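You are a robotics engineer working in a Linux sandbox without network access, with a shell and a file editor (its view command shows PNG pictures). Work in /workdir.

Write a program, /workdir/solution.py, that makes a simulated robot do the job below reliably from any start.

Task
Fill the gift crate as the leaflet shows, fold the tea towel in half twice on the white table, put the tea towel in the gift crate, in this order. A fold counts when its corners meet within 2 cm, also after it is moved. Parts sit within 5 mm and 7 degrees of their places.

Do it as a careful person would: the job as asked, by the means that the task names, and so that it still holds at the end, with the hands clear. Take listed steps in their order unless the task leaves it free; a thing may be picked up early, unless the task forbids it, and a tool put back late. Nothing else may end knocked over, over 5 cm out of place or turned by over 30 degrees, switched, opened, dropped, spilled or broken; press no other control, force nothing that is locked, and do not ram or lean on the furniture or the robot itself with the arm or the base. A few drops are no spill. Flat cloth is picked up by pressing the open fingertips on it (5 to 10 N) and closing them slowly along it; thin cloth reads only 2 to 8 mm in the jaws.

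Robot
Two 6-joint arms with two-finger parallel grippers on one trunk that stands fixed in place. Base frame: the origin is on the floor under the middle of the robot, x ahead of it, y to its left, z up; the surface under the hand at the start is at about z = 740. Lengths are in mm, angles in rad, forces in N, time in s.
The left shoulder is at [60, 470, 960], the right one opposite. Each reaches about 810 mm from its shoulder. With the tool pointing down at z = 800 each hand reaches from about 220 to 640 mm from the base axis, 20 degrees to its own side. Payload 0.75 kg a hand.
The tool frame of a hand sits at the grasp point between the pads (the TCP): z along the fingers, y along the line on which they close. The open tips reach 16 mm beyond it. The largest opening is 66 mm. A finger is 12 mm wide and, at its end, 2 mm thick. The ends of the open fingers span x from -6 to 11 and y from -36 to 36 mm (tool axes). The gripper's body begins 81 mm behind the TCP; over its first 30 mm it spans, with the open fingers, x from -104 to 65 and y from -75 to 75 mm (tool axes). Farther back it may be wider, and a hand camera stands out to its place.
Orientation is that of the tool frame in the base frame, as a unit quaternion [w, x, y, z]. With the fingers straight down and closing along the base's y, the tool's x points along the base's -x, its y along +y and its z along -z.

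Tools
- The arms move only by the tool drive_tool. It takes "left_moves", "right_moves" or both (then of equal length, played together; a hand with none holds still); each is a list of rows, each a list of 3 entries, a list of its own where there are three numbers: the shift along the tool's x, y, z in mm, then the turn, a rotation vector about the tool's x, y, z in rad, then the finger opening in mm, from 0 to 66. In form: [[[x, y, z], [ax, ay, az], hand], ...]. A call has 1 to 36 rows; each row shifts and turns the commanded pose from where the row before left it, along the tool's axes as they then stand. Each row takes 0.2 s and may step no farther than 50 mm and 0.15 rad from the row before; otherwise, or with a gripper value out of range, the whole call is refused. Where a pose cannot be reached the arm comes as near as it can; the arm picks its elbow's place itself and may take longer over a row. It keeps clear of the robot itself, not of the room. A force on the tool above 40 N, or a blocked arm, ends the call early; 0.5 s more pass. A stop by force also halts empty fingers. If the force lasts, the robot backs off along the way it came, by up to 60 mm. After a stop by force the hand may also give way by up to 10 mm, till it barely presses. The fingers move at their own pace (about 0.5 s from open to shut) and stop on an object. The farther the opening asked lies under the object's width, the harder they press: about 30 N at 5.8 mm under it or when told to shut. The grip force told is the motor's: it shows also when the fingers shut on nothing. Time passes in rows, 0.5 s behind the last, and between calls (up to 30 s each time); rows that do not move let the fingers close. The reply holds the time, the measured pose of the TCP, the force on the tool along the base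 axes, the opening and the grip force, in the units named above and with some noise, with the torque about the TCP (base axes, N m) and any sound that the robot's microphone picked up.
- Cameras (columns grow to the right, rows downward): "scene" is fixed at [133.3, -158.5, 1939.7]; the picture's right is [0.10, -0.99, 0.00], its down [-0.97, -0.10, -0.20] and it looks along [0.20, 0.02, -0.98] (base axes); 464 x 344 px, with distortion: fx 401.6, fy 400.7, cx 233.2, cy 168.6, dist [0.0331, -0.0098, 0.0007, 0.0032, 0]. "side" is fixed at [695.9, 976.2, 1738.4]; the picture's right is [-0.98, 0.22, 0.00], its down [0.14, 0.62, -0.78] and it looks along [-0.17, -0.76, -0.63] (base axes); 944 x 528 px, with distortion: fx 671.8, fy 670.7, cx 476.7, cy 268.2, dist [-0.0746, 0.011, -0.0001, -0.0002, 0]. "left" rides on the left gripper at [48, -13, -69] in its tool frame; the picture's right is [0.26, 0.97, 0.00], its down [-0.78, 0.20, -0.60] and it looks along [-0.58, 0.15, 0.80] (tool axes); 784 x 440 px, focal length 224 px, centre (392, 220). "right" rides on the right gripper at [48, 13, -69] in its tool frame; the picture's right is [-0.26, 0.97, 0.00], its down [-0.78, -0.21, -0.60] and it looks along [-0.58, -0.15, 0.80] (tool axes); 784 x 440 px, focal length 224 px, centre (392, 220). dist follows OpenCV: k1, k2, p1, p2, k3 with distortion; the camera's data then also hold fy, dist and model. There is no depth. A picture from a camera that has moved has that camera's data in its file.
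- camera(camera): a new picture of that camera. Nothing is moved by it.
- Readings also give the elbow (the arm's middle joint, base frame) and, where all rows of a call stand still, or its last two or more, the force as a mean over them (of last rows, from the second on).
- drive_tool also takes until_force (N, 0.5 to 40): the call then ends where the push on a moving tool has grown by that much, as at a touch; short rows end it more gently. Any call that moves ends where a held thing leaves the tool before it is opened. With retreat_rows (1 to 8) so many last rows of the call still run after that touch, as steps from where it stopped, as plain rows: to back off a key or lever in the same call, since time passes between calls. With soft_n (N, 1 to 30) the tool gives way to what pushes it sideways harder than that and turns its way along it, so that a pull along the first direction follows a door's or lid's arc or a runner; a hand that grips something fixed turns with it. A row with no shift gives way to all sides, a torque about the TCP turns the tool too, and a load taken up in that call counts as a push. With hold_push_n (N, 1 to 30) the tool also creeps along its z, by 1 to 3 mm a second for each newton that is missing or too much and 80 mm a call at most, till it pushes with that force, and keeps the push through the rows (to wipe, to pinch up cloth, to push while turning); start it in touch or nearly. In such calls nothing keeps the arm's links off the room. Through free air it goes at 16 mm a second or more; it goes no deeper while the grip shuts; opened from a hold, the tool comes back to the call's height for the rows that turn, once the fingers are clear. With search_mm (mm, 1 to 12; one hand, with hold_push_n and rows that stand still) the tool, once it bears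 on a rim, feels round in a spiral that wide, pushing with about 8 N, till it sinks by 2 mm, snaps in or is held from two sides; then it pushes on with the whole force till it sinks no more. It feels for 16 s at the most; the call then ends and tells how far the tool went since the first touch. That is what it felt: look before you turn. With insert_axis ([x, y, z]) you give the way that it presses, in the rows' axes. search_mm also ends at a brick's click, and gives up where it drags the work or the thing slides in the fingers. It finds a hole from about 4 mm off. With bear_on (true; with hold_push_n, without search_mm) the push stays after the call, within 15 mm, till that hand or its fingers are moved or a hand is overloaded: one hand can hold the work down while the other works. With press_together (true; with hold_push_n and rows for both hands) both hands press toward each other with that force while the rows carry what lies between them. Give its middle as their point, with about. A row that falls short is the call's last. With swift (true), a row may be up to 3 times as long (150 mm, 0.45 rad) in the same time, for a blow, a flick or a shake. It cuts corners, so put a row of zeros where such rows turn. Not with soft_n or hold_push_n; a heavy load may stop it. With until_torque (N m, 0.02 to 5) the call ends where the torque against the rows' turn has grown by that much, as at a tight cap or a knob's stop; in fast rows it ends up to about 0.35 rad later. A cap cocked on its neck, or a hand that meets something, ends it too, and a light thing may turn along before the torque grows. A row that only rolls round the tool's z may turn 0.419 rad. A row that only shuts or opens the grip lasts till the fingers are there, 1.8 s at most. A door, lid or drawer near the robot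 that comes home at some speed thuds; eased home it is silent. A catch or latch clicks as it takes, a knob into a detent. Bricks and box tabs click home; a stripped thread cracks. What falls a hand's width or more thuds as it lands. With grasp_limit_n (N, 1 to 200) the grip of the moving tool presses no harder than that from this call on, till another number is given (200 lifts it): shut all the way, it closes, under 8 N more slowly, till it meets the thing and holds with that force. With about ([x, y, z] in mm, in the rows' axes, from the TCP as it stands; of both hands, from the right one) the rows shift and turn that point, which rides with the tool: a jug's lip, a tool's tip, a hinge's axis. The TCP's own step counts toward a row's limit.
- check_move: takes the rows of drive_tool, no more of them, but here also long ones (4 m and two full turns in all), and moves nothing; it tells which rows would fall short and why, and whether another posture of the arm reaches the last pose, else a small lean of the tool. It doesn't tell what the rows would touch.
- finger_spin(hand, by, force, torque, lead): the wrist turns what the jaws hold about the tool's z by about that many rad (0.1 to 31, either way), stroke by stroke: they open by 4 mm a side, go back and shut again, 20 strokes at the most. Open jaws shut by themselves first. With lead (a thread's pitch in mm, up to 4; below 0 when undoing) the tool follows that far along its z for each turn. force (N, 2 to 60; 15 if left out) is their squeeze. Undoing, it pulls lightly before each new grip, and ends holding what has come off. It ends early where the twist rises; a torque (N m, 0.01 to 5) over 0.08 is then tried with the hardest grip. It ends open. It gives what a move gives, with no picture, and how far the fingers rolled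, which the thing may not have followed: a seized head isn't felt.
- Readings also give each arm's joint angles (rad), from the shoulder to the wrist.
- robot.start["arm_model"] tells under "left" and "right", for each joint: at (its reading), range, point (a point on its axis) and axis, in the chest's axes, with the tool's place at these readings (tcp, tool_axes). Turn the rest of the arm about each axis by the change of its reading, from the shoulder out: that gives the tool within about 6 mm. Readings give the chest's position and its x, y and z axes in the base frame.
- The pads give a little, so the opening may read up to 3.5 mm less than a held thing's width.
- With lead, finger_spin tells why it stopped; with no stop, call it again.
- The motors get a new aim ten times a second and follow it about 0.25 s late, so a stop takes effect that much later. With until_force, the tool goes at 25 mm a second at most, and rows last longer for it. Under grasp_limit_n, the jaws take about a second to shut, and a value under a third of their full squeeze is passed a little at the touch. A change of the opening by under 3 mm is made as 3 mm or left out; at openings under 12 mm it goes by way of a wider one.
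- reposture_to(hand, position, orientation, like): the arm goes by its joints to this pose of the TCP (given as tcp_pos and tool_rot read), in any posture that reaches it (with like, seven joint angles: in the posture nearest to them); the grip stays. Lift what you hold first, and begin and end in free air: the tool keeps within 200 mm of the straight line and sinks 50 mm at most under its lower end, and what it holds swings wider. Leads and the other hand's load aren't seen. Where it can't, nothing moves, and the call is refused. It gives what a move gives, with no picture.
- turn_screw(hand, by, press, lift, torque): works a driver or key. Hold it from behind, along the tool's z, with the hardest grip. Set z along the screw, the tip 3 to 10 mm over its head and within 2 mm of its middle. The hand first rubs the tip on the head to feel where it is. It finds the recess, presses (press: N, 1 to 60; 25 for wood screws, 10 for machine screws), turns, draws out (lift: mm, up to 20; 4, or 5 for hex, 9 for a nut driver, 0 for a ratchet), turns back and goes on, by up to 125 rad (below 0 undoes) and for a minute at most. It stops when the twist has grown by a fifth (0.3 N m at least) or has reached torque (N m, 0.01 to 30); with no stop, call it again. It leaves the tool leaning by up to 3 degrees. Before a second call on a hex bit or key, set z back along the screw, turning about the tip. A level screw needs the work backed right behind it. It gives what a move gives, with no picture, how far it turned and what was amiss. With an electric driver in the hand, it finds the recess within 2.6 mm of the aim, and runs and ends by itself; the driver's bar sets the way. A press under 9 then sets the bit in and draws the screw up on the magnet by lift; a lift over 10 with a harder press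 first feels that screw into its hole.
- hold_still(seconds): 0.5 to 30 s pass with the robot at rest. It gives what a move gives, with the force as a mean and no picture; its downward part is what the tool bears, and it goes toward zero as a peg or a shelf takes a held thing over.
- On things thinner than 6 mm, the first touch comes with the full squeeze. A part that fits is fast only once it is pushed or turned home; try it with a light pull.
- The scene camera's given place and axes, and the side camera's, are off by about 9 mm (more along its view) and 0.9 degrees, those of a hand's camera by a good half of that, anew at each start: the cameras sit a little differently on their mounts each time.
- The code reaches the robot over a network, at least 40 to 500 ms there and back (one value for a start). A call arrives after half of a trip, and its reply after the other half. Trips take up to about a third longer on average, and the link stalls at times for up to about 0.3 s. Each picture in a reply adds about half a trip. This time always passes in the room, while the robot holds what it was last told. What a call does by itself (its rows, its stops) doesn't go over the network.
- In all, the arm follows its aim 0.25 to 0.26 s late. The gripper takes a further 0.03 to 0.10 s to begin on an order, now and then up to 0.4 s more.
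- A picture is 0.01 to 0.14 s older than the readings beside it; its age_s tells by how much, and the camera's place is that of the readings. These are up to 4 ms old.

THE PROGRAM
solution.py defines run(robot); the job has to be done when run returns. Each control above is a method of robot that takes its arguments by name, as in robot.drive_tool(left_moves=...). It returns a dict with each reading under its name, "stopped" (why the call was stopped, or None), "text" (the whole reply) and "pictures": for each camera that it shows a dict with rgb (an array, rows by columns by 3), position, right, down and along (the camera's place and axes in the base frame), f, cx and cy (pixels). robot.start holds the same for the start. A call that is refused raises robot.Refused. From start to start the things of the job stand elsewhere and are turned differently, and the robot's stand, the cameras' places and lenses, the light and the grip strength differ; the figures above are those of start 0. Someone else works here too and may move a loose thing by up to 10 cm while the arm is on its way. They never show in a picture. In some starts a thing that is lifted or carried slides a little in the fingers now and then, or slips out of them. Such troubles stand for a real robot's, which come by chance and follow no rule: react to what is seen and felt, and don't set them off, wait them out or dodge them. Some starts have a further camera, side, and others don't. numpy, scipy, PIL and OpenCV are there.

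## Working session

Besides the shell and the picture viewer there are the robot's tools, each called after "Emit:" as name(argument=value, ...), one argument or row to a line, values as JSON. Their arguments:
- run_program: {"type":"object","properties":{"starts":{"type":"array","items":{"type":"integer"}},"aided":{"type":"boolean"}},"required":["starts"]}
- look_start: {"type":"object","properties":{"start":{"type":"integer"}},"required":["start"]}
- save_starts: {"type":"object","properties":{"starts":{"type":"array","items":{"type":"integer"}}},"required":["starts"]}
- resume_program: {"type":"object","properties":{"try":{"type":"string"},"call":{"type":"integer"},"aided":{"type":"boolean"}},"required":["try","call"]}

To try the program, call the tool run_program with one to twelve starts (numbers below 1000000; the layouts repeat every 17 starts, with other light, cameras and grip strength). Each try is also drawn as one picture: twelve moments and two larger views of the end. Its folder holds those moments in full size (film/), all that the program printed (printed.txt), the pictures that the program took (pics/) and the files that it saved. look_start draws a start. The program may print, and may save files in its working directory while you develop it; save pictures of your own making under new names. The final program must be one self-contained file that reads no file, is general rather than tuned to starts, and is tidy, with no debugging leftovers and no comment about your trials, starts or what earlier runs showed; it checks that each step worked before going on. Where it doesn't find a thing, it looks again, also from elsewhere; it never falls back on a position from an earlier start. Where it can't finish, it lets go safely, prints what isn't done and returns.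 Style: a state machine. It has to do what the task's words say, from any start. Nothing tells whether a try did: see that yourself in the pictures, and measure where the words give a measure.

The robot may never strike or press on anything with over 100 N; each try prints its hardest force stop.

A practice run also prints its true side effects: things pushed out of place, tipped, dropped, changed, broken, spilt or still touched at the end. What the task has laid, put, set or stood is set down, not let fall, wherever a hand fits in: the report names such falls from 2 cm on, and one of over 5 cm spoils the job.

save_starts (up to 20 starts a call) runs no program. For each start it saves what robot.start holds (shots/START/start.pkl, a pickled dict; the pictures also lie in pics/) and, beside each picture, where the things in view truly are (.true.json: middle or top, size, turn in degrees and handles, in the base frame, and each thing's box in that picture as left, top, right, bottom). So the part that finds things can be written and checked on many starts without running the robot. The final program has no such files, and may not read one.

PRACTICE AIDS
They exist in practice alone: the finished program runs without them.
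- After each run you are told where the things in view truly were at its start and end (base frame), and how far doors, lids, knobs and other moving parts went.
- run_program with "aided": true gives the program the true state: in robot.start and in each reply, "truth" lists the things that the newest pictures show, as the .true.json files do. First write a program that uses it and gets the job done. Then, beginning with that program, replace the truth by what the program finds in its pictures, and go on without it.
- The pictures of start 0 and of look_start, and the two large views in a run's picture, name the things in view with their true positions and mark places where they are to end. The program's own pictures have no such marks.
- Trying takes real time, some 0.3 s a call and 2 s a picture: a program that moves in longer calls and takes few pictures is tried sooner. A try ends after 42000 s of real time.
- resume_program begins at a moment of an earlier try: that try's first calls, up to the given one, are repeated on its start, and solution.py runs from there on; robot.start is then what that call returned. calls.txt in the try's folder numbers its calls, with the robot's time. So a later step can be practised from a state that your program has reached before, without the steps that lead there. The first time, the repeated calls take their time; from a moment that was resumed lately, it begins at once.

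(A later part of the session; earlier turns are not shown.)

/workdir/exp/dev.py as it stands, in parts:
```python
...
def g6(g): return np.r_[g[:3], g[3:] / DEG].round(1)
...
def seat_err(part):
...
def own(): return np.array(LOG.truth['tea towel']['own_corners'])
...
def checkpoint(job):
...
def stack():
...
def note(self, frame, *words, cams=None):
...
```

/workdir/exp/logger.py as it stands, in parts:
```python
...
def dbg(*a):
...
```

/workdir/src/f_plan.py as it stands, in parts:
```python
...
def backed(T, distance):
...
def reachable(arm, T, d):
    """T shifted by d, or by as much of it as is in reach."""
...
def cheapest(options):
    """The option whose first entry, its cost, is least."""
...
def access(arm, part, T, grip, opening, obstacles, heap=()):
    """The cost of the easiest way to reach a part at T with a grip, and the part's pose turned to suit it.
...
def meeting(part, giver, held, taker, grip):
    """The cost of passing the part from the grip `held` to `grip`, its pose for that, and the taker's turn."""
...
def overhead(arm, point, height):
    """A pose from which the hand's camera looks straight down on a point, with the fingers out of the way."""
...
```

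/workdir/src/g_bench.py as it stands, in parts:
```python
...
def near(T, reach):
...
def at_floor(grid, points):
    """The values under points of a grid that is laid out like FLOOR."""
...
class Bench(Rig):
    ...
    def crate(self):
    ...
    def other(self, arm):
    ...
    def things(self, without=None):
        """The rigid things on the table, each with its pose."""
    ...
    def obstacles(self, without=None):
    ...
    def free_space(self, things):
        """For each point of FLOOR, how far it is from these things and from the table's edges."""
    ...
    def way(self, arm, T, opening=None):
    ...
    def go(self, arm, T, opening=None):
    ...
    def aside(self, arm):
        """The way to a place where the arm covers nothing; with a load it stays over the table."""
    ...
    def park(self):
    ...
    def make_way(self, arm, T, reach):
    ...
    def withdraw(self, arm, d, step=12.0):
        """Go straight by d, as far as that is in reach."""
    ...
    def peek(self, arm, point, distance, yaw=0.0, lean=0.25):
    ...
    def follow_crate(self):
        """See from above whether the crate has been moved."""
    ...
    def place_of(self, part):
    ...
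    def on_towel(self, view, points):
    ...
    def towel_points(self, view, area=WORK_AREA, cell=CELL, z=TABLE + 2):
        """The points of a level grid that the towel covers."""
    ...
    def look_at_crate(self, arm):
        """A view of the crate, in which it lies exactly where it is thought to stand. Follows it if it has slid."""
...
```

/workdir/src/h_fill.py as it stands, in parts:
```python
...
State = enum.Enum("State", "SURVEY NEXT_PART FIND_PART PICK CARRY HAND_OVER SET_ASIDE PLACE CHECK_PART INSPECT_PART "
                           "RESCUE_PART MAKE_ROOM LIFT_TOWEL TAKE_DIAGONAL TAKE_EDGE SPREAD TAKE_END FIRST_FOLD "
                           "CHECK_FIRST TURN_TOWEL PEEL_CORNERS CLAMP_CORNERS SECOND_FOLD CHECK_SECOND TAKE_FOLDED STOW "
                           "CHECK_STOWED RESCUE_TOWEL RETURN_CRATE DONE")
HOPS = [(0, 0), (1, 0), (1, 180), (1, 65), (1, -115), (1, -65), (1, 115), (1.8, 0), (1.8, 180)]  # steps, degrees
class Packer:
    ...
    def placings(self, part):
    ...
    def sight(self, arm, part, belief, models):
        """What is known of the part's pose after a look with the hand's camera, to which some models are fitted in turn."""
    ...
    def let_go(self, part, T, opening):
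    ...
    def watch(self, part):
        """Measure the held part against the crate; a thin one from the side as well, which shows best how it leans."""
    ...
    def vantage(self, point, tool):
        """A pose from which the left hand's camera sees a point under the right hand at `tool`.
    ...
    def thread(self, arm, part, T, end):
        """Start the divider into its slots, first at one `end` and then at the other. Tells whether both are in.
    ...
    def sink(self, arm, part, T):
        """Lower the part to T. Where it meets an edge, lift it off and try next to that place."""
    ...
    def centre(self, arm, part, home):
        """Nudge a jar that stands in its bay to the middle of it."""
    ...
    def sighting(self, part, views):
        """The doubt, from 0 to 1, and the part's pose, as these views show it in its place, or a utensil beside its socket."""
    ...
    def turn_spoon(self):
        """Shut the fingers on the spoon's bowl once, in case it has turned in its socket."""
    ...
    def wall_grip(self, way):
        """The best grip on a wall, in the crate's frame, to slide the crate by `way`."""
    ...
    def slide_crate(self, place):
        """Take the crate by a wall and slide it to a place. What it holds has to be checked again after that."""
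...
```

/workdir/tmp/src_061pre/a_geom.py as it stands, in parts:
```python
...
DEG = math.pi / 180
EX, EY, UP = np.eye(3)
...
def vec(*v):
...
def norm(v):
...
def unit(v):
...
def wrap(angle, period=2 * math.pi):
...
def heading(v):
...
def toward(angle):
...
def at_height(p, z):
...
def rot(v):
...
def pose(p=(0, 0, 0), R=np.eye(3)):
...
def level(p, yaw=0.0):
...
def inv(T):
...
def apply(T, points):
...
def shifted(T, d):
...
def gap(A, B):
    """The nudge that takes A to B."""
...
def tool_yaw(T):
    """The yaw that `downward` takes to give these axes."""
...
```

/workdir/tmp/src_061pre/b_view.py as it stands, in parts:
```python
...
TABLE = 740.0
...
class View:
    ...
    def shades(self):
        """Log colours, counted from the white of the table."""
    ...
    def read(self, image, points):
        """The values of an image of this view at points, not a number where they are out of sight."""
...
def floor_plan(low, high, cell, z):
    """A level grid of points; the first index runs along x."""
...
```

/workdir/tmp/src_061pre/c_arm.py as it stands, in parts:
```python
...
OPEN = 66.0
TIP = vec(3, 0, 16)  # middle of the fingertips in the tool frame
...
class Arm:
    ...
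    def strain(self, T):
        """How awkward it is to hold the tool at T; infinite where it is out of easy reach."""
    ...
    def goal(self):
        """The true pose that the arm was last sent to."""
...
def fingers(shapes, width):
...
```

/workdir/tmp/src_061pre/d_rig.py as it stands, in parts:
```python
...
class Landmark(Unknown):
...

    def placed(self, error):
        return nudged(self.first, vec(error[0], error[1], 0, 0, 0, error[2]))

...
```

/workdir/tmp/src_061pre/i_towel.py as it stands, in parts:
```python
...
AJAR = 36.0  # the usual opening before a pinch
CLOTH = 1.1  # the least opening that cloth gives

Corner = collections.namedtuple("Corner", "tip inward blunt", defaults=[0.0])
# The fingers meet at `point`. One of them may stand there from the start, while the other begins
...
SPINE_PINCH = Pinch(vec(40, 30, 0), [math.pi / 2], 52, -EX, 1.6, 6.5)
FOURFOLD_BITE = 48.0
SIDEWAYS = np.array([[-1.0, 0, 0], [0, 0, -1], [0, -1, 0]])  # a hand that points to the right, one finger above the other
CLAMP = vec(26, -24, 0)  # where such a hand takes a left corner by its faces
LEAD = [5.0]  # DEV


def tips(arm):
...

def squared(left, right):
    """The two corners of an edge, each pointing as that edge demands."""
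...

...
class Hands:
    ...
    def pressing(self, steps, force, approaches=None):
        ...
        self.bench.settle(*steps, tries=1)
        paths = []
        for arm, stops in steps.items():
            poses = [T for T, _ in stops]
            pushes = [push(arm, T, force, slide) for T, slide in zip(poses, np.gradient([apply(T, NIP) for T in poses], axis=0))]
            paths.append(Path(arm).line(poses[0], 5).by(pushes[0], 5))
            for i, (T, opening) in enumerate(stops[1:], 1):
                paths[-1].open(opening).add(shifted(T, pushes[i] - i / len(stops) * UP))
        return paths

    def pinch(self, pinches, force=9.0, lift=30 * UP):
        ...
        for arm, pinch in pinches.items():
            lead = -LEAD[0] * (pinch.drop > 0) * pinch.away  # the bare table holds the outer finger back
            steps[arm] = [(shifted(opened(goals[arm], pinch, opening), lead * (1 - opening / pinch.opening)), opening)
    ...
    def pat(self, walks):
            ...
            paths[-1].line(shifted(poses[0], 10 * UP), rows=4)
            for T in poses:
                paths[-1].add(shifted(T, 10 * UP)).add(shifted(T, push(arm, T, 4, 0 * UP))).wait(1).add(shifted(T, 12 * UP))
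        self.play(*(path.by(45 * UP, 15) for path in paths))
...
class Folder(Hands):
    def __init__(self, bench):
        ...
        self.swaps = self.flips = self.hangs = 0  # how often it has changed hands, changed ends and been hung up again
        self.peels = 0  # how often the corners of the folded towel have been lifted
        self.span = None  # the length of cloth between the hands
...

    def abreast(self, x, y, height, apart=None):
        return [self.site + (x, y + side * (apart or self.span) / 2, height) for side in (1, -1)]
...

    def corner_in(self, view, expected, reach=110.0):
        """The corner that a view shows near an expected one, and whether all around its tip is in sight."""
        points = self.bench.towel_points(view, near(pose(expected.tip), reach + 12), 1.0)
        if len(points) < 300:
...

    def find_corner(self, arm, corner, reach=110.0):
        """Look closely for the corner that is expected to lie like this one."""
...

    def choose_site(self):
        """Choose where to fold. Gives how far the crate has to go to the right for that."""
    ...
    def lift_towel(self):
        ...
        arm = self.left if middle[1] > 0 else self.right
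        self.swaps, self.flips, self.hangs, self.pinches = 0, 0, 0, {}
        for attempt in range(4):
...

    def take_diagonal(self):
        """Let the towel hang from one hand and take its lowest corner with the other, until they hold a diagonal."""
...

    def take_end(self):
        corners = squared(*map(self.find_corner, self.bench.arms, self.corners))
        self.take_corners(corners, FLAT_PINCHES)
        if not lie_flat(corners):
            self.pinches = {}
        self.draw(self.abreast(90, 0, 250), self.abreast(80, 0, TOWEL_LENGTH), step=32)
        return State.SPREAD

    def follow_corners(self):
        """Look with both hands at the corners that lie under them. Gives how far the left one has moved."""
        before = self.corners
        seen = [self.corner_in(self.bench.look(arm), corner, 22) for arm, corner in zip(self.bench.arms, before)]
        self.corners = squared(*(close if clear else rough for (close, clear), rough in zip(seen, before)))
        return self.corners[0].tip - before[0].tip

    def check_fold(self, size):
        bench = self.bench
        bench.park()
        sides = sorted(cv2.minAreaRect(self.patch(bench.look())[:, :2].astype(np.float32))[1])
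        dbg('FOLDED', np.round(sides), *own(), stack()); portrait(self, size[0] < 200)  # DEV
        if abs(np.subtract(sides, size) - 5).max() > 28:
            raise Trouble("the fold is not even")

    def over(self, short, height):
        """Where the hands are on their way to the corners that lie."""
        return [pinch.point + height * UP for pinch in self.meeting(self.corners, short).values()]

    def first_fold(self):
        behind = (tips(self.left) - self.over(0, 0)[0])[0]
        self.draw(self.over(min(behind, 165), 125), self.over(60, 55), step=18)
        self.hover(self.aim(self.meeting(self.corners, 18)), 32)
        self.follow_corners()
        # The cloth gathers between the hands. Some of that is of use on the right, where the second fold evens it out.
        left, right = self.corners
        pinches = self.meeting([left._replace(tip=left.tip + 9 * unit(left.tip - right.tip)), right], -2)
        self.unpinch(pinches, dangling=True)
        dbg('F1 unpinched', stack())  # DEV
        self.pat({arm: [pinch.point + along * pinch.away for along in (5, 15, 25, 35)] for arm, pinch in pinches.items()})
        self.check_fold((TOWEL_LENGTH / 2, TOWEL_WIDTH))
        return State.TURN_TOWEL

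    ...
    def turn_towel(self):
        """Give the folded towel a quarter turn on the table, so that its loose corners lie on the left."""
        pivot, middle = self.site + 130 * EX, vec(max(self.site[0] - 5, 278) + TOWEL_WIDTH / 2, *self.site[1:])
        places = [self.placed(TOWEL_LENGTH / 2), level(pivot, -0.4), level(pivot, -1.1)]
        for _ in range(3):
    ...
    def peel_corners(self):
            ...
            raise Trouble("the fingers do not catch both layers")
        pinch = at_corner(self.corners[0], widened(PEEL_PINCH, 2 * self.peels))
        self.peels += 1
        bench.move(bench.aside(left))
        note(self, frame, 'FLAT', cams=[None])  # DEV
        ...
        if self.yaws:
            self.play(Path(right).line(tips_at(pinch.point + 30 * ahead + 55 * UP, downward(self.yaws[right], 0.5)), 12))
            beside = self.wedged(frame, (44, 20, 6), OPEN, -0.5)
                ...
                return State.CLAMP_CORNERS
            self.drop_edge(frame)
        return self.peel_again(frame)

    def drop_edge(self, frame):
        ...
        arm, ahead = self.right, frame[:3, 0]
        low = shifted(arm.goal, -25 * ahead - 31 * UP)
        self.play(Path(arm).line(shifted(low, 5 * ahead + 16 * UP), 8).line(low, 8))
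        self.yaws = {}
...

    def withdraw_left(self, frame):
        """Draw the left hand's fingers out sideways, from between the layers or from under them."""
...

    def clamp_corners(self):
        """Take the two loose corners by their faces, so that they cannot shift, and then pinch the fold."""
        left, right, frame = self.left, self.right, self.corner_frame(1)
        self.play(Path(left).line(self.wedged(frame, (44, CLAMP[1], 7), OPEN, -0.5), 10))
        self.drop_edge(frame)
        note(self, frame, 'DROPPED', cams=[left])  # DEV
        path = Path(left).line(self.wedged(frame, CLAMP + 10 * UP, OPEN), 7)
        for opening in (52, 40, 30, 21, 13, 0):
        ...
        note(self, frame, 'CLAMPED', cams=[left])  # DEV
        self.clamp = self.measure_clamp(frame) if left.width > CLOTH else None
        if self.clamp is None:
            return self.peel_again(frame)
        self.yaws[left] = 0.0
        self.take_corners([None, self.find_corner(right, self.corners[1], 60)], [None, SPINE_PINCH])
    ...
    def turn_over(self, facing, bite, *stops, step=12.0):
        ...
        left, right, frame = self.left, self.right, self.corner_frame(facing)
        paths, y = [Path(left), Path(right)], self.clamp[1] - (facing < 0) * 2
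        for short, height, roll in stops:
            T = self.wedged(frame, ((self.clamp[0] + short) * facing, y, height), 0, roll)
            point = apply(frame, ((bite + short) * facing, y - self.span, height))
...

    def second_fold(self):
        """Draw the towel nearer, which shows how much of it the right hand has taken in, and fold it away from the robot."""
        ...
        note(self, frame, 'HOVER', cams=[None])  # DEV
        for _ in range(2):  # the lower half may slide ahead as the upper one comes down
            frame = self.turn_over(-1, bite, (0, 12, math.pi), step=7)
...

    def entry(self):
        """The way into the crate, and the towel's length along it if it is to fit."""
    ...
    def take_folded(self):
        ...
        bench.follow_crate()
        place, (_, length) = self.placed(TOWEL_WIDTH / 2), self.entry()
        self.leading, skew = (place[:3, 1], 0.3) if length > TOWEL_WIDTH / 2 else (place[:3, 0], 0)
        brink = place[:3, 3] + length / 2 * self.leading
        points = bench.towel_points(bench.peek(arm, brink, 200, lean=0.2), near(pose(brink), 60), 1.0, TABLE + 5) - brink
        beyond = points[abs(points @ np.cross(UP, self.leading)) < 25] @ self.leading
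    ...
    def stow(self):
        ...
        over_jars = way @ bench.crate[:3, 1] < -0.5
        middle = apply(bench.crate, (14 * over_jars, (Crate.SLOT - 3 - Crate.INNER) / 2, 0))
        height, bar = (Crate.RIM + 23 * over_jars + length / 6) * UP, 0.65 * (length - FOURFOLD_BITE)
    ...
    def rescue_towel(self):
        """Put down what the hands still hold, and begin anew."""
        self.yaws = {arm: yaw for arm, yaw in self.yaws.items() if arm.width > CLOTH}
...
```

```bash
cd /workdir && cat > src/j_job.py <<'E'


# --------------------------------------------------------------------------
# The state machine
# --------------------------------------------------------------------------

class Job:
    def __init__(self, robot):
        self.bench = Bench(robot)
        self.packer, self.folder = Packer(self.bench), Folder(self.bench)
        self.state = State.SURVEY
        self.mishaps = collections.Counter()
        self.failures = (Trouble, robot.Refused, ValueError, IndexError)  # the last two where a picture shows too little
        self.crate_place = None  # where the crate belongs while it stands aside

    def steps(self):
        """For each state, its step and the state that follows a mishap in it."""
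        packer, folder = self.packer, self.folder
        return {
            State.SURVEY: (packer.survey, State.SURVEY),
            State.NEXT_PART: (packer.next_part, State.RESCUE_PART),
            State.FIND_PART: (packer.find_part, State.RESCUE_PART),
            State.PICK: (packer.pick, State.RESCUE_PART),
            State.CARRY: (packer.carry, State.RESCUE_PART),
            State.HAND_OVER: (packer.hand_over, State.RESCUE_PART),
            State.SET_ASIDE: (packer.set_aside, State.RESCUE_PART),
            State.PLACE: (packer.place, State.RESCUE_PART),
            State.CHECK_PART: (packer.check_part, State.RESCUE_PART),
            State.INSPECT_PART: (packer.inspect_part, State.RESCUE_PART),
            State.TURN_SPOON: (packer.turn_spoon, State.RESCUE_PART),
            State.RESCUE_PART: (packer.rescue_part, State.RESCUE_PART),
            State.FILLED: (self.filled, State.FILLED),
            State.MAKE_ROOM: (self.make_room, State.MAKE_ROOM),
            State.LIFT_TOWEL: (folder.lift_towel, State.RESCUE_TOWEL),
            State.TAKE_DIAGONAL: (folder.take_diagonal, State.RESCUE_TOWEL),
            State.TAKE_EDGE: (folder.take_edge, State.RESCUE_TOWEL),
            State.SPREAD: (folder.spread, State.RESCUE_TOWEL),
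            State.TAKE_END: (folder.take_end, State.RESCUE_TOWEL),
            State.FIRST_FOLD: (folder.first_fold, State.RESCUE_TOWEL),
            State.CHECK_FIRST: (folder.check_first, State.RESCUE_TOWEL),
            State.TURN_TOWEL: (folder.turn_towel, State.RESCUE_TOWEL),
            State.PEEL_CORNERS: (folder.peel_corners, State.RESCUE_TOWEL),
            State.CLAMP_CORNERS: (folder.clamp_corners, State.RESCUE_TOWEL),
            State.SECOND_FOLD: (folder.second_fold, State.RESCUE_TOWEL),
            State.CHECK_SECOND: (folder.check_second, State.RESCUE_TOWEL),
            State.TAKE_FOLDED: (folder.take_folded, State.RESCUE_TOWEL),
            State.STOW: (folder.stow, State.RESCUE_TOWEL),
            State.CHECK_STOWED: (folder.check_stowed, State.RESCUE_TOWEL),
            State.RESCUE_TOWEL: (folder.rescue_towel, State.RESCUE_TOWEL),
            State.RETURN_CRATE: (self.return_crate, State.RETURN_CRATE),
        }

    def filled(self):
        """All parts have been seen in their places: go on with what is left."""
        if not self.folder.stowed:
            return State.MAKE_ROOM
        if self.crate_place is not None:
            return State.RETURN_CRATE
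        self.bench.park()
        dbg('END', [seat_err(p) for p in self.bench.parts], stack())  # DEV
        return State.DONE

    def make_room(self):
        """Slide the crate aside if the towel needs its place."""
        bench = self.bench
        bench.follow_crate()
        shift, place = self.folder.choose_site(), bench.crate[:3, 3]
        if not shift:
            return State.LIFT_TOWEL
        if self.crate_place is None:
            self.crate_place = place
        self.packer.slide_crate(place - shift * EY)
        return State.TURN_SPOON

    def return_crate(self):
        self.bench.follow_crate()
        away = self.bench.crate[:3, 3] - self.crate_place
        astray = norm(away) > 40
        if astray:
            self.packer.slide_crate(self.crate_place + 18 * unit(away))
        self.crate_place = None
        return State.TURN_SPOON if astray else State.NEXT_PART

    def give_up(self, reason):
        """Set down what the hands hold, and tell what is left to do."""
        bench = self.bench
        remedies = [functools.partial(self.packer.put_away, part) for part in bench.parts if part.arm is not None]
        remedies += [self.folder.rescue_towel] * bool(self.folder.yaws) + [self.return_crate] * (self.crate_place is not None)
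        for remedy in remedies + [bench.park]:
            with contextlib.suppress(*self.failures):
                remedy()
        undone = [f"the {part.name} is not in its place" for part in bench.parts if not part.packed]
        undone += ["the towel is not folded and in the crate"] * (not self.folder.stowed)
        undone += ["the crate is not back in its place"] * (self.crate_place is not None)
        print(f"Stopped, because {reason}. Not done: {'; '.join(undone) or 'the last check'}.")

    def run(self):
        while self.state is not State.DONE:
            step, fallback = self.steps()[self.state]
            checkpoint(self)  # DEV
            try:
                self.state = step()
            except self.failures as trouble:
                troubled(self, trouble, fallback)  # DEV
                self.mishaps[fallback, self.packer.part] += 1
                if self.mishaps[fallback, self.packer.part] > 7:
                    self.give_up(f"in step {self.state.name} {trouble}")
                    return
                self.state = fallback
        print("The crate is filled, and the folded towel lies in it.")


def run(robot):
    Job(robot).run()
E
./e.sh <<'E'
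cut('h_fill','State = enum.Enum','HOPS = ','''State = enum.Enum("State", """
    SURVEY NEXT_PART FIND_PART PICK CARRY HAND_OVER SET_ASIDE PLACE CHECK_PART INSPECT_PART TURN_SPOON RESCUE_PART FILLED
    MAKE_ROOM LIFT_TOWEL TAKE_DIAGONAL TAKE_EDGE SPREAD TAKE_END FIRST_FOLD CHECK_FIRST TURN_TOWEL PEEL_CORNERS
    CLAMP_CORNERS SECOND_FOLD CHECK_SECOND TAKE_FOLDED STOW CHECK_STOWED RESCUE_TOWEL RETURN_CRATE DONE""")
''')
sub('h_fill','''        if part is None:
            return State.MAKE_ROOM''','''        if part is None:
            return State.FILLED''')
sub('h_fill','''        part.packed = False
        for arm in sorted''','''        part.packed = part.checked = False
        for arm in sorted''')
sub('h_fill','''        elif part.pose is not None:
            part.last, part.pose = part.pose, None
''','''        elif part.arm is None and (part.packed or part.pose is not None):
            part.last, part.pose = bench.place_of(part) if part.packed else part.pose, None
''')
cut('h_fill','    def place(self):','    def sighting(','''    def over_seat(self, part, home, height):
        """The hand's pose when the held part is at some height over the entry to its `home` in the crate."""
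        return shifted(self.bench.crate @ home, (part.entry + height) * UP) @ inv(part.in_hand)

    def line_up(self, arm, part, home, heights, aside=0 * UP):
        """Come down over the part's place by some heights, with a look before each."""
        for height in heights:
            self.watch(part)
            self.bench.move(Path(arm).line(shifted(self.over_seat(part, home, height), aside), 10))
            self.bench.settle(arm, within=0.75)

    def slot(self, arm, part, home):
        """Start the divider into its slots, trying with either end first."""
        for end in (1, -1, -1, 1):
            self.line_up(arm, part, home, (14, 12))
            if self.thread(arm, part, self.bench.crate @ home, end):
                return
            self.bench.withdraw(arm, 32 * UP, 8)
        raise Trouble("one end has missed its slot")

    def place(self):
        bench, part, arm = self.bench, self.part, self.right
        cost, turned = access(arm, part, bench.crate @ part.home, part.grip, part.grip.ajar, bench.obstacles())
        if turned is None:
            return State.SET_ASIDE
        home = inv(bench.crate) @ turned
        dbg('place', part.name, cost)  # DEV
        above = self.over_seat(part, home, 25)
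        bench.go(arm, above)
        if part.model in JARS.values():
            self.line_up(arm, part, home, (6, 3))
            self.sink(arm, part, bench.crate @ home)
            self.centre(arm, part, home)
        else:
            bench.go(self.left, self.vantage(turned[:3, 3] + 45 * UP, above), OPEN)
            (self.slot if part.model is DIVIDER else self.plant)(arm, part, home)
            self.sink(arm, part, bench.crate @ home)
        part.packed = True
        self.let_go(part, bench.crate @ home, part.grip.ajar)
        return State.CHECK_PART

''')
cut('h_fill','''        def above(height):
            return shifted(bench.crate @ home, hop''','                self.watch(part)\n                dbg(\'  foot\'','''        bench = self.bench
        for steps, angle in HOPS[:1] + HOPS:
            hop = 1.7 * steps * toward(tool_yaw(arm.goal) + angle * DEG)
            self.line_up(arm, part, home, (6, 3), hop)
            bench.move(Path(arm).line(shifted(self.over_seat(part, home, -9), hop), 2))
            dbg('  plant', steps, angle, g6(gap(self.over_seat(part, home, 0), arm.pose)), arm.force, seat_err(part))  # DEV
            if gap(self.over_seat(part, home, 0), arm.pose)[2] < -5:
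''')
cut('h_fill','    def turn_spoon(self):','    def wall_grip(','''    def turn_spoon(self):
        """Shut the fingers on the spoon's bowl once, in case it has turned in its socket."""
        bench, arm = self.bench, self.right
        spoon = self.part = next(part for part in bench.parts if part.model is SPOON)
        _, grip, T = cheapest([(math.inf, None, None)] + [way for way in self.placings(spoon) if way[1].width < 5])
        dbg('turn spoon', T is not None, seat_err(spoon))  # DEV
        if T is not None:
            tool = inv(bench.crate) @ T @ grip.tool
            bench.go(arm, backed(bench.crate @ tool, 65), OPEN)
            bench.look_at_crate(arm)
            bench.move(Path(arm).open(20).line(backed(bench.crate @ tool, 28), 25))
            bench.settle(arm, tries=1)
            path = Path(arm).line(bench.crate @ tool, 10).open(0).wait(1).open(14).wait(2)
            bench.move(path.line(backed(path.end, 25), 12))
            bench.look(arm); dbg('turned spoon', seat_err(spoon))  # DEV
        return State.NEXT_PART

''')
sub('d_rig','''            reply = self.robot.drive_tool(**moves, **options, **({"swift": True} if swift else {}))
''','''            try:
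                reply = self.robot.drive_tool(**moves, **options, **({"swift": True} if swift else {}))
            except self.robot.Refused as refusal:
                return f"the move is refused ({refusal})"
''')
E
sed -n '/^def cheapest/,/^def meeting/p' src/f_plan.py; sed -n '/    def put_down/,/    def set_aside/p' src/h_fill.py; sed -n '/    def things/,/    def obstacles/p' src/g_bench.py; grep -n "options" src/d_rig.py src/h_fill.py | grep -i "run\|move" ; cat tmp/f1a.py
```

```text
def cheapest(options):
    """The option whose first entry, its cost, is least."""
    return min(options, key=lambda option: option[0], default=(math.inf, None))


def access(arm, part, T, grip, opening, obstacles, heap=()):
    """The cost of the easiest way to reach a part at T with a grip, and the part's pose turned to suit it.

    The hand keeps clear of the obstacles, and if it can, of the heap of cloth.
    """
    options = []
    for turned in (T @ turn for turn in part.turns):
        tool = turned @ grip.tool
        cost = arm.strain(tool)
        if cost < math.inf and apply(tool, hand(opening).points)[:, 2].min() > TABLE - 4 and apply(tool, PALM)[:, 2].min() > TABLE + 7:
            cost += (arm.strain(shifted(tool, (part.entry + 20) * UP)) + arm.strain(backed(tool, 50))) / 3
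            options.append((cost + grip.cost, turned))
    best = (math.inf, None)
    for cost, turned in sorted(options, key=lambda option: option[0]):
        if cost >= best[0]:
            break
        tool = turned @ grip.tool
        stages = [(opening, tool), (opening, backed(tool, 25)), (OPEN, backed(tool, 65))]
        stages += [(grip.width, shifted(tool, height * UP)) for height in (0, 20, 40)]
        room = min(clearance(hand(width), place, obstacles, 12) for width, place in stages)
        if room > 1:
            buried = ramp(clearance(hand(opening), tool, heap, 10), 10, -20)
            best = cheapest([best, (cost + 4 * ramp(room, 12, 1) ** 2 + 8 * buried, turned)])
    return best


def accesses(arm, part, T, obstacles, heap, placing):
    """(cost, grip, turned pose) for each grip with which the part can be picked at T, or placed there."""
    found = [(*access(arm, part, T, grip, grip.ajar if placing else grip.wide, obstacles, heap), grip)
             for grip in part.grips if grip.final or not placing]
    return sorted(((cost, grip, turned) for cost, turned, grip in found if cost < math.inf), key=lambda o: o[0])


def meeting(part, giver, held, taker, grip):
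    def put_down(self, part, T):
        bench, arm = self.bench, part.arm
        seat = T @ inv(part.in_hand)
        bench.go(arm, shifted(seat, 40 * UP))
        bench.move(Path(arm).line(shifted(seat, 8 * UP), 15))
        bench.settle(arm, tries=1)
        bench.move(Path(arm).line(shifted(seat, -2.5 * UP), 3))
        self.let_go(part, T, part.grip.wide)

    def let_go(self, part, T, opening):
        bench, arm = self.bench, part.arm
        bench.squeeze(arm, opening)
        part.arm, part.pose = None, T
        away = [reachable(arm, backed(arm.goal, distance), rise * UP) for rise, distance in ((0, 25), (12, 50), (20, 70))]
        path = Path(arm).line(away[0], 12)
        for T, opening in zip(away[1:], (opening, OPEN)):
            if arm.strain(T) < math.inf:
                path.open(opening).line(T)
        bench.move(path)

    def set_aside(self):
    def things(self, without=None):
        """The rigid things on the table, each with its pose."""
        found = list(self.fixtures.items())
        found += [(part.model, part.pose) for part in self.parts
                  if part.pose is not None and part is not without and not part.packed]
        if CRATE in self.marks:
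            found += [(CRATE, self.crate)] + [(part.model, self.crate @ part.home) for part in self.parts if part.packed]
        return found

    def obstacles(self, without=None):
src/d_rig.py:153:    def run(self, *paths, **options):
src/d_rig.py:168:                reply = self.robot.drive_tool(**moves, **options, **({"swift": True} if swift else {}))
src/d_rig.py:210:    def move(self, *paths, **options):
src/d_rig.py:211:        stopped = self.run(*paths, **options)
import re,sys,glob,numpy as np
for d in sorted(sum([glob.glob('runs/%s*'%a) for a in sys.argv[1:]],[])):
    L=open(d+'/dbg.txt').read().replace('np.float64','').split('\n')
    for i in [k for k,l in enumerate(L) if 'F1 order' in l]:
        j=max(k for k in range(i) if '== TAKE_END' in L[k])
        pre=[l for l in L[j:i]]
        cs=[re.search(r'corner (\w+) (\w+) (\[.*?\]) (-?\d+) (\d+) true (\[.*?\])',l) for l in pre[:12]]
        cs=['%s b%s %s'%(m[1][0],m[5],re.sub(r'[\s.]+',' ',m[6])) for m in cs if m]
        w=[re.search(r'lifted (\[.*?\])',l)[1] for l in pre if 'lifted' in l]
        post=L[i:i+30]
        un=[l.split('unpinched')[1] for l in post if 'F1 unpinched' in l]; fo=[l[l.index('left'):] for l in post if 'FOLDED' in l]
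        c2=[re.search(r'corner (\w+) (\w+) (\[.*?\]) (-?\d+) (\d+) true (\[.*?\])',l) for l in post[:10]]
        c2=['%s%s b%s %s'%(m[1][0],m[2][0],m[5],re.sub(r'[\s.]+',' ',m[6])) for m in c2 if m]
        print(d[-3:],'take',*cs,*w,'| lay',*c2,'|',*[re.sub(r'left|right| ','',x) for x in un+fo])
```

```bash
cd /workdir && grep -n "until_force\|grasp_limit\|hold_push\|soft_n" src/*.py; ./e.sh <<'E'
sub('d_rig','def run(self, *paths, **options):','def run(self, *paths):')
sub('d_rig','''**moves, **options, **({"swift"''','''**moves, **({"swift"''')
sub('d_rig','''    def move(self, *paths, **options):
        stopped = self.run(*paths, **options)''','''    def move(self, *paths):
        stopped = self.run(*paths)''')
sub('g_bench','''        found += [(part.model, part.pose) for part in self.parts
                  if part.pose is not None and part is not without and not part.packed]
        if CRATE in self.marks:
            found += [(CRATE, self.crate)] + [(part.model, self.crate @ part.home) for part in self.parts if part.packed]
''','''        parts = [part for part in self.parts if part is not without]
        found += [(part.model, part.pose) for part in parts if part.pose is not None and not part.packed]
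        if CRATE in self.marks:
            found += [(CRATE, self.crate)] + [(part.model, self.crate @ part.home) for part in parts if part.packed]
''')
sub('h_fill','''        _, grip, T = cheapest([(math.inf, None, None)] + [way for way in self.placings(spoon) if way[1].width < 5])
''','''        _, T, grip = cheapest((*access(arm, spoon, bench.place_of(spoon), grip, 20, bench.obstacles(spoon)), grip)
                              for grip in spoon.grips if grip.width < 5)
''')

# ---- towel
sub('i_towel','''CLOTH = 1.1  # the least opening that cloth gives
''','''CLOTH = 1.1  # the least opening that cloth gives
STRIPE = 18.0  # the width of the red and the white stripes that make the towel's checks
''')
sub('i_towel','''CLAMP = vec(26, -24, 0)  # where such a hand takes a left corner by its faces
LEAD = [5.0]  # DEV
''','''CLAMP = vec(26, -24, 0)  # where such a hand takes a left corner by its faces
CLAMPED = vec(30, -28, 0)  # where its fingertips then are, seen from that corner
TUNE = dict(lead=2.5, peel=0, set=17)  # DEV
''')
sub('i_towel','''def squared(left, right):''','''def checked_corner(view, corner, stripes, height, reach):
    """(doubt, corner) for the place within reach of a corner where the top layer's checks look as they do at a corner.

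    The red `stripes` begin so far along the corner's right and left edge.
    """
    redness = 1 - np.exp(view.shades[..., 1] - view.shades[..., 0])
    checks = np.add.outer(*[np.float32((np.arange(44) + 0.5 - begin) % (2 * STRIPE) < STRIPE) for begin in stripes])
    plan, options = floor_plan((0.5 - reach,) * 2, (reach + 44,) * 2, 1.0, height), []
    for turn in np.linspace(-0.24, 0.24, 13):
        frame = level(corner.tip, heading(corner.inward) - math.pi / 4 + turn)
        scores = cv2.matchTemplate(np.nan_to_num(view.read(redness, apply(frame, plan)), nan=0.35),
                                   cv2.GaussianBlur(checks, (0, 0), 1), cv2.TM_CCOEFF_NORMED)
        x, y = np.unravel_index(scores.argmax(), scores.shape)
        options.append((1 - scores.max(), corner._replace(tip=apply(frame, (x - reach, y - reach, 0)))))
    return cheapest(options)


def end_stripes(begins):
    """Where the red stripes begin at the left and the right corner of an end, given that across and along the towel on the left."""
    return begins, (begins[1], begins[0] + STRIPE)


def squared(left, right):''')
sub('i_towel','''            lead = -LEAD[0] * (pinch.drop''','''            lead = -TUNE['lead'] * (pinch.drop''')
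cut('i_towel','''        paths = []
        for arm, points in walks.items():''','''            for T in poses:
                paths[-1].add(shifted(T, 10 * UP))''','''        paths = []
        for arm, points in walks.items():
            axis = np.cross(unit(at_height(points[0] - arm.shoulder, 0)), UP)
            R = min((rot(lean * axis) @ arm.goal[:3, :3] for lean in np.arange(0, 0.7, 0.1)),
                    key=lambda R: sum(arm.strain(tips_at(point + z * UP, R)) == math.inf for point in points for z in (0, 60)))
            poses = [tips_at(point + 4 * UP, R) for point in points]
            paths.append(Path(arm).open(0).wait(2).line(pose(at_height(poses[0][:3, 3], arm.goal[2, 3]), R), 25))
            paths[-1].line(shifted(poses[0], 10 * UP), rows=4)
''')
cut('i_towel','''        self.peels = 0  # how often''','''    def abreast(''','''        self.peels = self.refolds = 0  # how often the folded towel's corners have been lifted, and the first fold undone
        self.span = None  # the length of cloth between the hands
        self.corners = None  # the two near corners of the towel where it lies, the left first
        self.pinches = {}  # for each hand that has pinched a flat corner, how
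        self.stripes = None  # where the red stripes begin at the corner that the left hand has pinched
        self.place = None  # the pose of the folded towel's middle, with x pointing from its corners to the last fold
        self.leading = None  # the way from there to the edge that is held
        self.stowed = False

''')
sub('i_towel','''    def corner_in(self, view, expected, reach=110.0):
        """The corner that a view shows near an expected one, and whether all around its tip is in sight."""
        points = self.bench.towel_points(view, near(pose(expected.tip), reach + 12), 1.0)''','''    def corner_in(self, view, expected, reach=110.0, height=2.0):
        """The corner that a view shows near an expected one, and whether all around its tip is in sight."""
        points = self.bench.towel_points(view, near(pose(expected.tip), reach + 12), 1.0, TABLE + height)''')
cut('i_towel','''    def find_corner(self, arm, corner''','''    def choose_site(''','''    def view_corner(self, arm, corner, reach=110.0):
        """Look closely for the corner that is expected to lie like this one. Gives the view and the corner."""
        seen = corner
        for distance in (200, 300, 220):
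            view = self.bench.peek(arm, seen.tip, distance, lean=0.2)
            seen, clear = self.corner_in(view, Corner(seen.tip, corner.inward), reach)
            if clear:
                return view, seen
        raise Trouble("a corner is not to be seen")

    def find_corner(self, arm, corner, reach=110.0):
        return self.view_corner(arm, corner, reach)[1]

    def look_down(self, arm, corner):
        self.bench.go(arm, overhead(arm, corner.tip + 40 * corner.inward, 200), OPEN)
        return self.bench.look(arm)

''')
cut('i_towel','''        self.swaps, self.flips, self.hangs, self.pinches = 0, 0, 0, {}''','''    def take_diagonal(''','''        self.swaps, self.flips, self.hangs, self.refolds, self.pinches = 0, 0, 0, 0, {}
        for attempt in range(4):
            points = self.patch(bench.peek(arm, middle - 30 * EX, 330, lean=0.05))
            middle = points.mean(0)
            room = at_floor(bench.free_space(bench.things()), points)
            bench.heap = []
            if np.median(room) == 0:
                self.unstow(arm, middle, attempt)
            else:
                end = points[np.argmax(np.linalg.norm(points - middle, axis=1) + 3 * np.minimum(room, 25)
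                                       - 0.3 * np.linalg.norm(points - arm.shoulder, axis=1))]
                inward = unit(points[np.linalg.norm(points - end, axis=1) < 50].mean(0) - end)
                self.pinch({arm: Pinch(at_height(end, TABLE) + (26 + 8 * attempt) * inward, range(6), 40 + 8 * attempt)},
                           4 + 2 * attempt)
                if self.yaws:
                    self.draw([at_height(middle, TABLE + 220)], step=35)
            if self.yaws:
                return State.TAKE_DIAGONAL
        raise Trouble("the fingers do not catch it")

    def unstow(self, arm, middle, attempt):
        """Lift the towel straight out of the crate."""
        bench = self.bench
        for part in bench.parts:
            part.checked = False
        middle = (middle + apply(bench.crate, COMPARTMENT)) / 2
        self.pinch({arm: Pinch(at_height(middle, TABLE + Crate.FLOOR + 4), range(6), 44 + 6 * attempt)}, 6 + 2 * attempt)
        if self.yaws:
            self.draw([at_height(middle, TABLE + 200)], [at_height(middle, TABLE + 400)],
                      [at_height(middle + 90 * unit(self.site - middle), TABLE + 520)], step=16)

''')
sub('i_towel','''FOURFOLD_BITE = 48.0
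''','''FOURFOLD_BITE = 48.0
COMPARTMENT = vec(0, (Crate.SLOT - 3 - Crate.INNER) / 2, 0)  # the middle of the towel's place in the crate
''')
cut('i_towel','''    def take_end(self):''','''    def over(self''','''    def take_end(self):
        """Pinch the near corners, placed by their checks, and lift the towel by them."""
        views, corners = zip(*map(self.view_corner, self.bench.arms, self.corners))
        corners, options = squared(*corners), []
        for begins in itertools.product((6, 24), (12, 30)):
            doubts, found = zip(*(checked_corner(*each, 2, 7) for each in zip(views, corners, end_stripes(begins))))
            options.append((np.mean(doubts), vec(*begins), found, doubts))
        doubt, self.stripes, found, doubts = cheapest(options)
        dbg('  checks', self.stripes, vec(*doubts), sorted(round(o[0], 2) for o in options)[1], *[(a.tip - b.tip)[:2].round() for a, b in zip(found, corners)], 'true', *[(min(own(), key=lambda c: norm(c - f.tip)) - f.tip).round() for f in found])  # DEV
        flat = lie_flat(corners) and max(doubts) < 0.3 + 0.1 * self.flips
        return self.lift_end(squared(*found) if flat else corners, flat)

    def lift_end(self, corners, flat):
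        self.take_corners(corners, FLAT_PINCHES)
        if not flat:
            self.pinches = {}
        self.draw(self.abreast(90, 0, 250), self.abreast(80, 0, TOWEL_LENGTH), step=32)
        return State.SPREAD

    def follow_corners(self, patterns=(None, None)):
        """Look with both hands at the corners that lie under them. Gives how far the left one has moved."""
        before, found = self.corners, []
        for arm, corner, stripes in zip(self.bench.arms, before, patterns):
            view = self.bench.look(arm)
            close, clear = self.corner_in(view, corner, 22)
            doubt, checked = (1, None) if stripes is None else checked_corner(view, corner, stripes, 2, 16)
            if checked: dbg('  checks', arm.side, doubt, 'true', (min(own(), key=lambda c: norm(c - checked.tip)) - checked.tip).round())  # DEV
            found.append(checked if doubt < 0.3 else close if clear else corner)
        self.corners = squared(*found)
        return self.corners[0].tip - before[0].tip

    def measure_fold(self, size):
        """See from above that the folded towel has its size, and where it lies."""
        self.bench.park()
        middle, sides, angle = cv2.minAreaRect(self.patch(self.bench.look())[:, :2].astype(np.float32))
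        dbg('FOLDED', np.round(sorted(sides)), *own(), stack())  # DEV
        if abs(np.subtract(sorted(sides), size) - 5).max() > 28:
            raise Trouble("the fold is not even")
        yaw = heading(self.place[:3, 0])
        self.place = level((*middle, TABLE), yaw + wrap(angle * DEG - yaw, math.pi / 2))

''')
sub('i_towel','''        self.hover(self.aim(self.meeting(self.corners, 18)), 32)
        self.follow_corners()''','''        self.hover(self.aim(self.meeting(self.corners, 18)), 32)
        self.follow_corners(end_stripes(self.stripes + (0, STRIPE)))''')
sub('i_towel','''left.tip + 9 * unit(left.tip - right.tip)''','''left.tip + 6 * unit(left.tip - right.tip)''')
cut('i_towel','''        self.check_fold((TOWEL_LENGTH / 2, TOWEL_WIDTH))''','''    def placed(''','''        return State.CHECK_FIRST

    def check_first(self):
        """See that both corners lie flat on those below them. If not, lift them again."""
        bench, tops, even = self.bench, [], True
        for arm, corner, stripes in zip(bench.arms, self.corners, end_stripes(self.stripes)):
            bench.make_way(bench.other(arm), pose(corner.tip + 100 * UP), 450)
            view = self.look_down(arm, corner)
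            doubt, top = checked_corner(view, corner, stripes, 6, 18)
            outline, _ = self.corner_in(view, corner, 40, 4)
            off = top.tip - corner.tip - 2.5 * rot(-arm.outward * math.pi / 4 * UP) @ -corner.inward
            dbg('CHECK1', arm.side, doubt, off[:2].round(), (outline.tip - corner.tip)[:2].round(), stack())  # DEV
            even &= doubt < 0.27 and norm(off) < 13 + self.refolds and norm(outline.tip - corner.tip) < 18 + self.refolds
            tops.append(top if doubt < 0.27 else corner._replace(tip=corner.tip + 12 * corner.inward))
        even |= lenient(self)  # DEV
        if even:
            self.place = self.placed(TOWEL_LENGTH / 2)
            self.measure_fold((TOWEL_LENGTH / 2, TOWEL_WIDTH))
            return State.TURN_TOWEL
        self.refolds, self.flips = self.refolds + 1, 0
        if self.refolds > 3:
            raise Trouble("the corners do not meet")
        return self.lift_end(squared(*tops), False)

''')
sub('i_towel','''        pivot, middle = self.site + 130 * EX, vec(max(self.site[0] - 5, 278) + TOWEL_WIDTH / 2, *self.site[1:])
        places = [self.placed(TOWEL_LENGTH / 2), level''','''        pivot, middle = self.site + 130 * EX, vec(max(self.site[0] - 5, 278) + TOWEL_WIDTH / 2, self.site[1] - 40, TABLE)
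        places = [self.place, level''')
sub('i_towel','''        pinch = at_corner(self.corners[0], widened(PEEL_PINCH, 2 * self.peels))
''','''        pinch = at_corner(self.corners[0], widened(PEEL_PINCH, 2 * self.peels))
        pinch = pinch._replace(point=pinch.point - TUNE['peel'] * out)  # DEV
''')
sub('i_towel','''pinch.point + 30 * ahead + 55 * UP, downward''','''pinch.point + 30 * ahead + (55 + 0.37 * TUNE['peel']) * UP, downward''')
cut('i_towel','''        low = shifted(arm.goal, -25 * ahead - 31 * UP)''','''        self.play(Path(arm).line(shifted(low, 5''','''        low = shifted(arm.goal, -25 * ahead + (TABLE + 31 - apply(arm.goal, NIP)[2]) * UP)
''')
cut('i_towel','''    def withdraw_left(self, frame):''','''    def clamp_corners(''','''    def withdraw_left(self):
        """Draw the left hand's fingers out sideways, from between the layers or from under them. The upper one opens."""
        arm = self.left
        out, opening = -unit(at_height(arm.goal[:3, 2], 0)), max(arm.opening, 14)
        self.yaws.pop(arm, None)
        path = Path(arm).open(opening).line(shifted(arm.goal, max(opening - arm.width, 4) / 2 * UP), rows=2)
        path.line(reachable(arm, path.end, 38 * out), 6)
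        self.play(path.line(reachable(arm, path.end, 40 * out + 50 * UP), 20))

    def peel_again(self):
        if tips(self.left)[2] < TABLE + 80:
            self.withdraw_left()
            self.bench.move(self.bench.aside(self.left))
        self.corners = squared(*(self.find_corner(self.right, corner, 70) for corner in self.corners))
        return State.PEEL_CORNERS

    def corners_clamped(self, frame):
        """Whether the right hand's camera shows cloth sticking out of the left hand's fingers."""
        view, grid = self.bench.peek(self.right, frame[:3, 3] + 20 * UP, 200, lean=0.5), floor_plan((-70, 0), (10, 70), 1.0, 0)
        jaws = self.left.pose @ pose(TIP, SIDEWAYS.T)
        points = grid[self.bench.on_towel(view, apply(jaws, grid))]
        if len(points) > 9: dbg('  clamp', len(points), -np.percentile(points[:, 0], 1), -np.percentile(points[:, 1], 99), 'true', *[tuple((-c).round()) for c in apply(inv(jaws), own() + (3, -2, 0)) if norm(c) < 100])  # DEV
        return len(points) >= 60

''')
sub('i_towel','''            self.drop_edge(frame)
        return self.peel_again(frame)''','''            self.drop_edge(frame)
        return self.peel_again()''')
sub('i_towel','''        self.play(Path(left).line(self.wedged(frame, (44, CLAMP[1], 7), OPEN, -0.5), 10))''','''        self.play(Path(left).line(self.wedged(frame, (44, CLAMP[1], 7), OPEN, -0.5), 10).by(5 * UP))''')
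sub('i_towel','''self.wedged(frame, CLAMP + 10 * UP, OPEN), 7)''','''self.wedged(frame, CLAMP + 12 * UP, OPEN), 7)''')
sub('i_towel','''        self.clamp = self.measure_clamp(frame) if left.width > CLOTH else None
        if self.clamp is None:
            return self.peel_again(frame)
''','''        if left.width < CLOTH or not self.corners_clamped(frame):
            return self.peel_again()
''')
sub('i_towel','self.clamp[1] - (facing < 0) * 2','CLAMPED[1] - (facing < 0) * 2')
sub('i_towel','((self.clamp[0] + short) * facing','((CLAMPED[0] + short) * facing')
cut('i_towel','''        for _ in range(2):  # the lower half''','''    def entry(''','''        frame = self.set_edge(bite)
        if norm(self.follow_corners()) > 4:  # the lower half may slide ahead as the upper one comes down
            with contextlib.suppress(Trouble):
                frame = self.set_edge(bite)
                self.follow_corners()
        note(self, frame, 'SET', self.corners[0].tip - frame[:3, 3], cams=[None])  # DEV
        # The right hand pushes the roll in its fingers over, and pats it flat while the left one still holds the corners.
        ahead, (loose, spine) = frame[:3, 0], self.corners
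        self.yaws.pop(right)
        self.play(Path(right).by(-4 * UP).open(30).by(10 * ahead, 7).by(18 * ahead + 14 * UP, 9).by(55 * UP, 20))
        self.pat({right: [spine.tip + along * ahead + 25 * spine.inward for along in range(-60, -10, 12)]})
        self.withdraw_left()
        note(self, frame, 'LEFT OFF', cams=[self.left])  # DEV
        self.place = self.placed(TOWEL_WIDTH / 2)
        second_pat(self, frame)  # DEV
        return State.CHECK_SECOND

    def check_stack(self, arm, height):
        """See that the top one of the folded towel's four corners lies flat and leaves little of the others to be seen."""
        corner = Corner(apply(self.place, (-TOWEL_WIDTH / 4, -TOWEL_LENGTH / 4, 0)), self.place[:3, :3] @ unit((1, 1, 0)))
        view = self.look_down(arm, corner)
        outline = self.corner_in(view, corner, 45, height - 4)[0]._replace(inward=corner.inward)
        doubt, top = checked_corner(view, outline._replace(tip=outline.tip + 10 * corner.inward), self.stripes + STRIPE, height, 18)
        dbg('CHECK2', doubt, 'top', apply(inv(self.place), top.tip)[:2].round(), 'outline', apply(inv(self.place), outline.tip)[:2].round(), round(outline.blunt), 'ref', apply(inv(self.place), self.corners[0].tip)[:2].round(), 'true', *layers(self.place), stack())  # DEV
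        if lenient(self, doubt > 0.22 or norm(top.tip - outline.tip) > 15): return  # DEV
        if doubt > 0.22 or norm(top.tip - outline.tip) > 15:
            raise Trouble("the corners do not meet")

    def check_second(self):
        self.measure_fold((TOWEL_WIDTH / 2, TOWEL_LENGTH / 2))
        self.check_stack(self.left, 12)
        return State.TAKE_FOLDED

''')
sub('i_towel','''    def second_fold(self):''','''    def set_edge(self, bite):
        frame = self.turn_over(-1, bite, (0, TUNE['set'], math.pi), step=7)
        self.bench.settle(*self.bench.arms, tries=1)
        note(self, frame, 'set', cams=[None])  # DEV
        return frame

    def second_fold(self):''')
cut('i_towel','''        place, (_, length) = self.placed(TOWEL_WIDTH / 2), self.entry()''','''        points = bench.towel_points(bench.peek(arm, brink''','''        place, (way, length) = self.place, self.entry()
        self.leading, skew = (place[:3, 1], 0.3) if length > TOWEL_WIDTH / 2 else (place[:3, 0], 0)
        turn = wrap(heading(way) - heading(self.leading))
        if abs(turn) > 0.5:  # towed round such a bend, the layers would shift
            self.place = level(place[:3, 3], heading(place[:3, 0]) + turn)
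            self.shove([place, self.place], [vec(-42, -72, 8), vec(42, 72, 8)])
            return State.CHECK_SECOND
        brink = place[:3, 3] + length / 2 * self.leading
''')
sub('i_towel','''apply(bench.crate, (14 * over_jars, (Crate.SLOT - 3 - Crate.INNER) / 2, 0))''','''apply(bench.crate, COMPARTMENT + 14 * over_jars * EX)''')
cut('i_towel','''        dbg('STOWED\'''','''        self.yaws = {arm: yaw for arm, yaw in self.yaws.items() if arm.width > CLOTH}''','''        dbg('STOWED', *apply(inv(bench.crate), own()).round(), stack())  # DEV
        self.place = level(middle, heading(self.place[:3, 0]) + heading(way) - heading(self.leading))
        return State.CHECK_STOWED

    def check_stowed(self):
        """See that the towel lies in its compartment, with its corners still together."""
        bench = self.bench
        bench.park()
        points = apply(inv(bench.crate), bench.towel_points(bench.look(), z=TABLE + 20))
        dbg('stowed', len(points), np.percentile(points, (1, 99), axis=0)[:, :2].round().tolist())  # DEV
        if len(points) < 300 or np.mean(abs(points[:, :2]).max(1) > Crate.INNER + 10) > 0.03:
            raise Trouble("it does not lie within the crate")
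        self.check_stack(self.right, 18)
        again(self)  # DEV
        self.stowed = True
        return State.NEXT_PART

    def rescue_towel(self):
        """Put down what the hands still hold, and begin anew."""
        if tips(self.left)[2] < TABLE + 130 and self.left.goal[2, 2] > -0.8:
            self.withdraw_left()
''')
E
sed -n '/^class Crate/,/def __init__/p' src/e_models.py; python tmp/f1a.py 060 059 058 | cut -c1-230 | head -40
```

```text
class Crate(Model):
    """The crate's y axis points toward the bays of the jars."""

    OUTER, INNER, RIM, FLOOR, SLOT, SOCKET_TOP = 133.0, 125.0, 40.0, 6.0, 68.0, 34.0
    SOCKETS = {"spoon": (-108, 86.5), "dipper": (-108, 115.5)}
    BAYS = {"red": (-67.75, 98.6), "purple": (-13.25, 98.6), "yellow": (41.25, 98.6), "green": (96.2, 98.6)}

    def __init__(self):
187 take l b2 [-3 1 1 ] r b8 [-1 -0 1 ] [2.1, 1.4] | lay lF b7 [2 6 1 ] rT b3 [-3 4 1 ] | (1,-3,2)(9,-2,2) (-1,-2,2)(8,-4,2)
189 take l b1 [1 5 1 ] r b8 [6 1 3 ] [2.2, 1.9] | lay lT b1 [ 6 6 11 ] rT b1 [2 4 1 ] | (-9,-1,3)(-7,1,4) (-11,-1,3)(-7,0,4)
191 take l b2 [1 2 1 ] r b9 [ 5 -2 1 ] [2.0, 2.4] | lay lT b1 [2 0 3 ] rF b3 [4 1 1 ] | (6,7,-1)(-3,6,2) (4,7,0)(-4,6,3)
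193 take l b3 [3 0 1 ] r b8 [ 7 -0 1 ] [2.3, 2.1] | lay lF b1 [1 4 6 ] rT b3 [ 6 -1 7 ] | (19,3,-6)(-6,5,0) (21,4,-5)(-6,5,0)
194 take l b1 [4 0 1 ] r b8 [ 8 -1 1 ] [2.3, 2.3] | lay lF b6 [8 1 1 ] rT b2 [6 2 1 ] | (-2,-1,1)(-6,1,2) (-7,-1,1)(-7,-1,2)
196 take l b2 [-2 2 1 ] r b8 [1 0 1 ] [2.7, 1.9] | lay lT b3 [-2 -2 1 ] rT b0 [-1 2 1 ] | (16,-1,2)(19,-3,2) (11,-3,2)(13,-1,2)
197 take l b3 [0 4 1 ] r b8 [3 0 1 ] [2.2, 2.2] | lay lT b2 [-2 2 2 ] rF b0 [-1 1 1 ] | (9,-5,1)(2,3,2) (-4,-5,1)(0,1,2)
199 take l b4 [ 4 -2 1 ] r b8 [ 5 -4 1 ] [2.0, 2.0] | lay lT b2 [ 2 -3 2 ] rT b0 [ 1 -2 3 ] | (-3,4,1)(16,2,2) (-10,4,2)(-15,13,-1)
200 take l b2 [-0 3 1 ] r b9 [ 4 -1 1 ] [2.0, 2.0] | lay lT b2 [-0 2 2 ] rF b3 [1 3 1 ] | (0,-3,2)(7,-1,2) (-2,-3,1)(6,-2,2)
201 take l b1 [2 1 1 ] r b7 [ 5 -1 1 ] [2.1, 2.0] | lay lF b2 [ 2 -1 1 ] rF b3 [ 3 -1 1 ] | (-2,4,2)(4,4,3) (-2,2,2)(1,1,4)
202 take l b7 [5 4 1 ] r b2 [1 2 1 ] [2.1, 2.1] | lay lF b1 [3 2 2 ] rT b4 [4 4 1 ] | (37,0,2)(-1,4,3) (23,1,2)(-3,4,1)
220 take l b1 [-5 0 1 ] r b8 [-3 -1 1 ] [1.8, 2.2] | lay lF b4 [ 2 -1 8 ] rT b2 [-5 1 1 ] | (3,1,0)(-1,-1,2) (0,1,2)(-1,-2,2)
```

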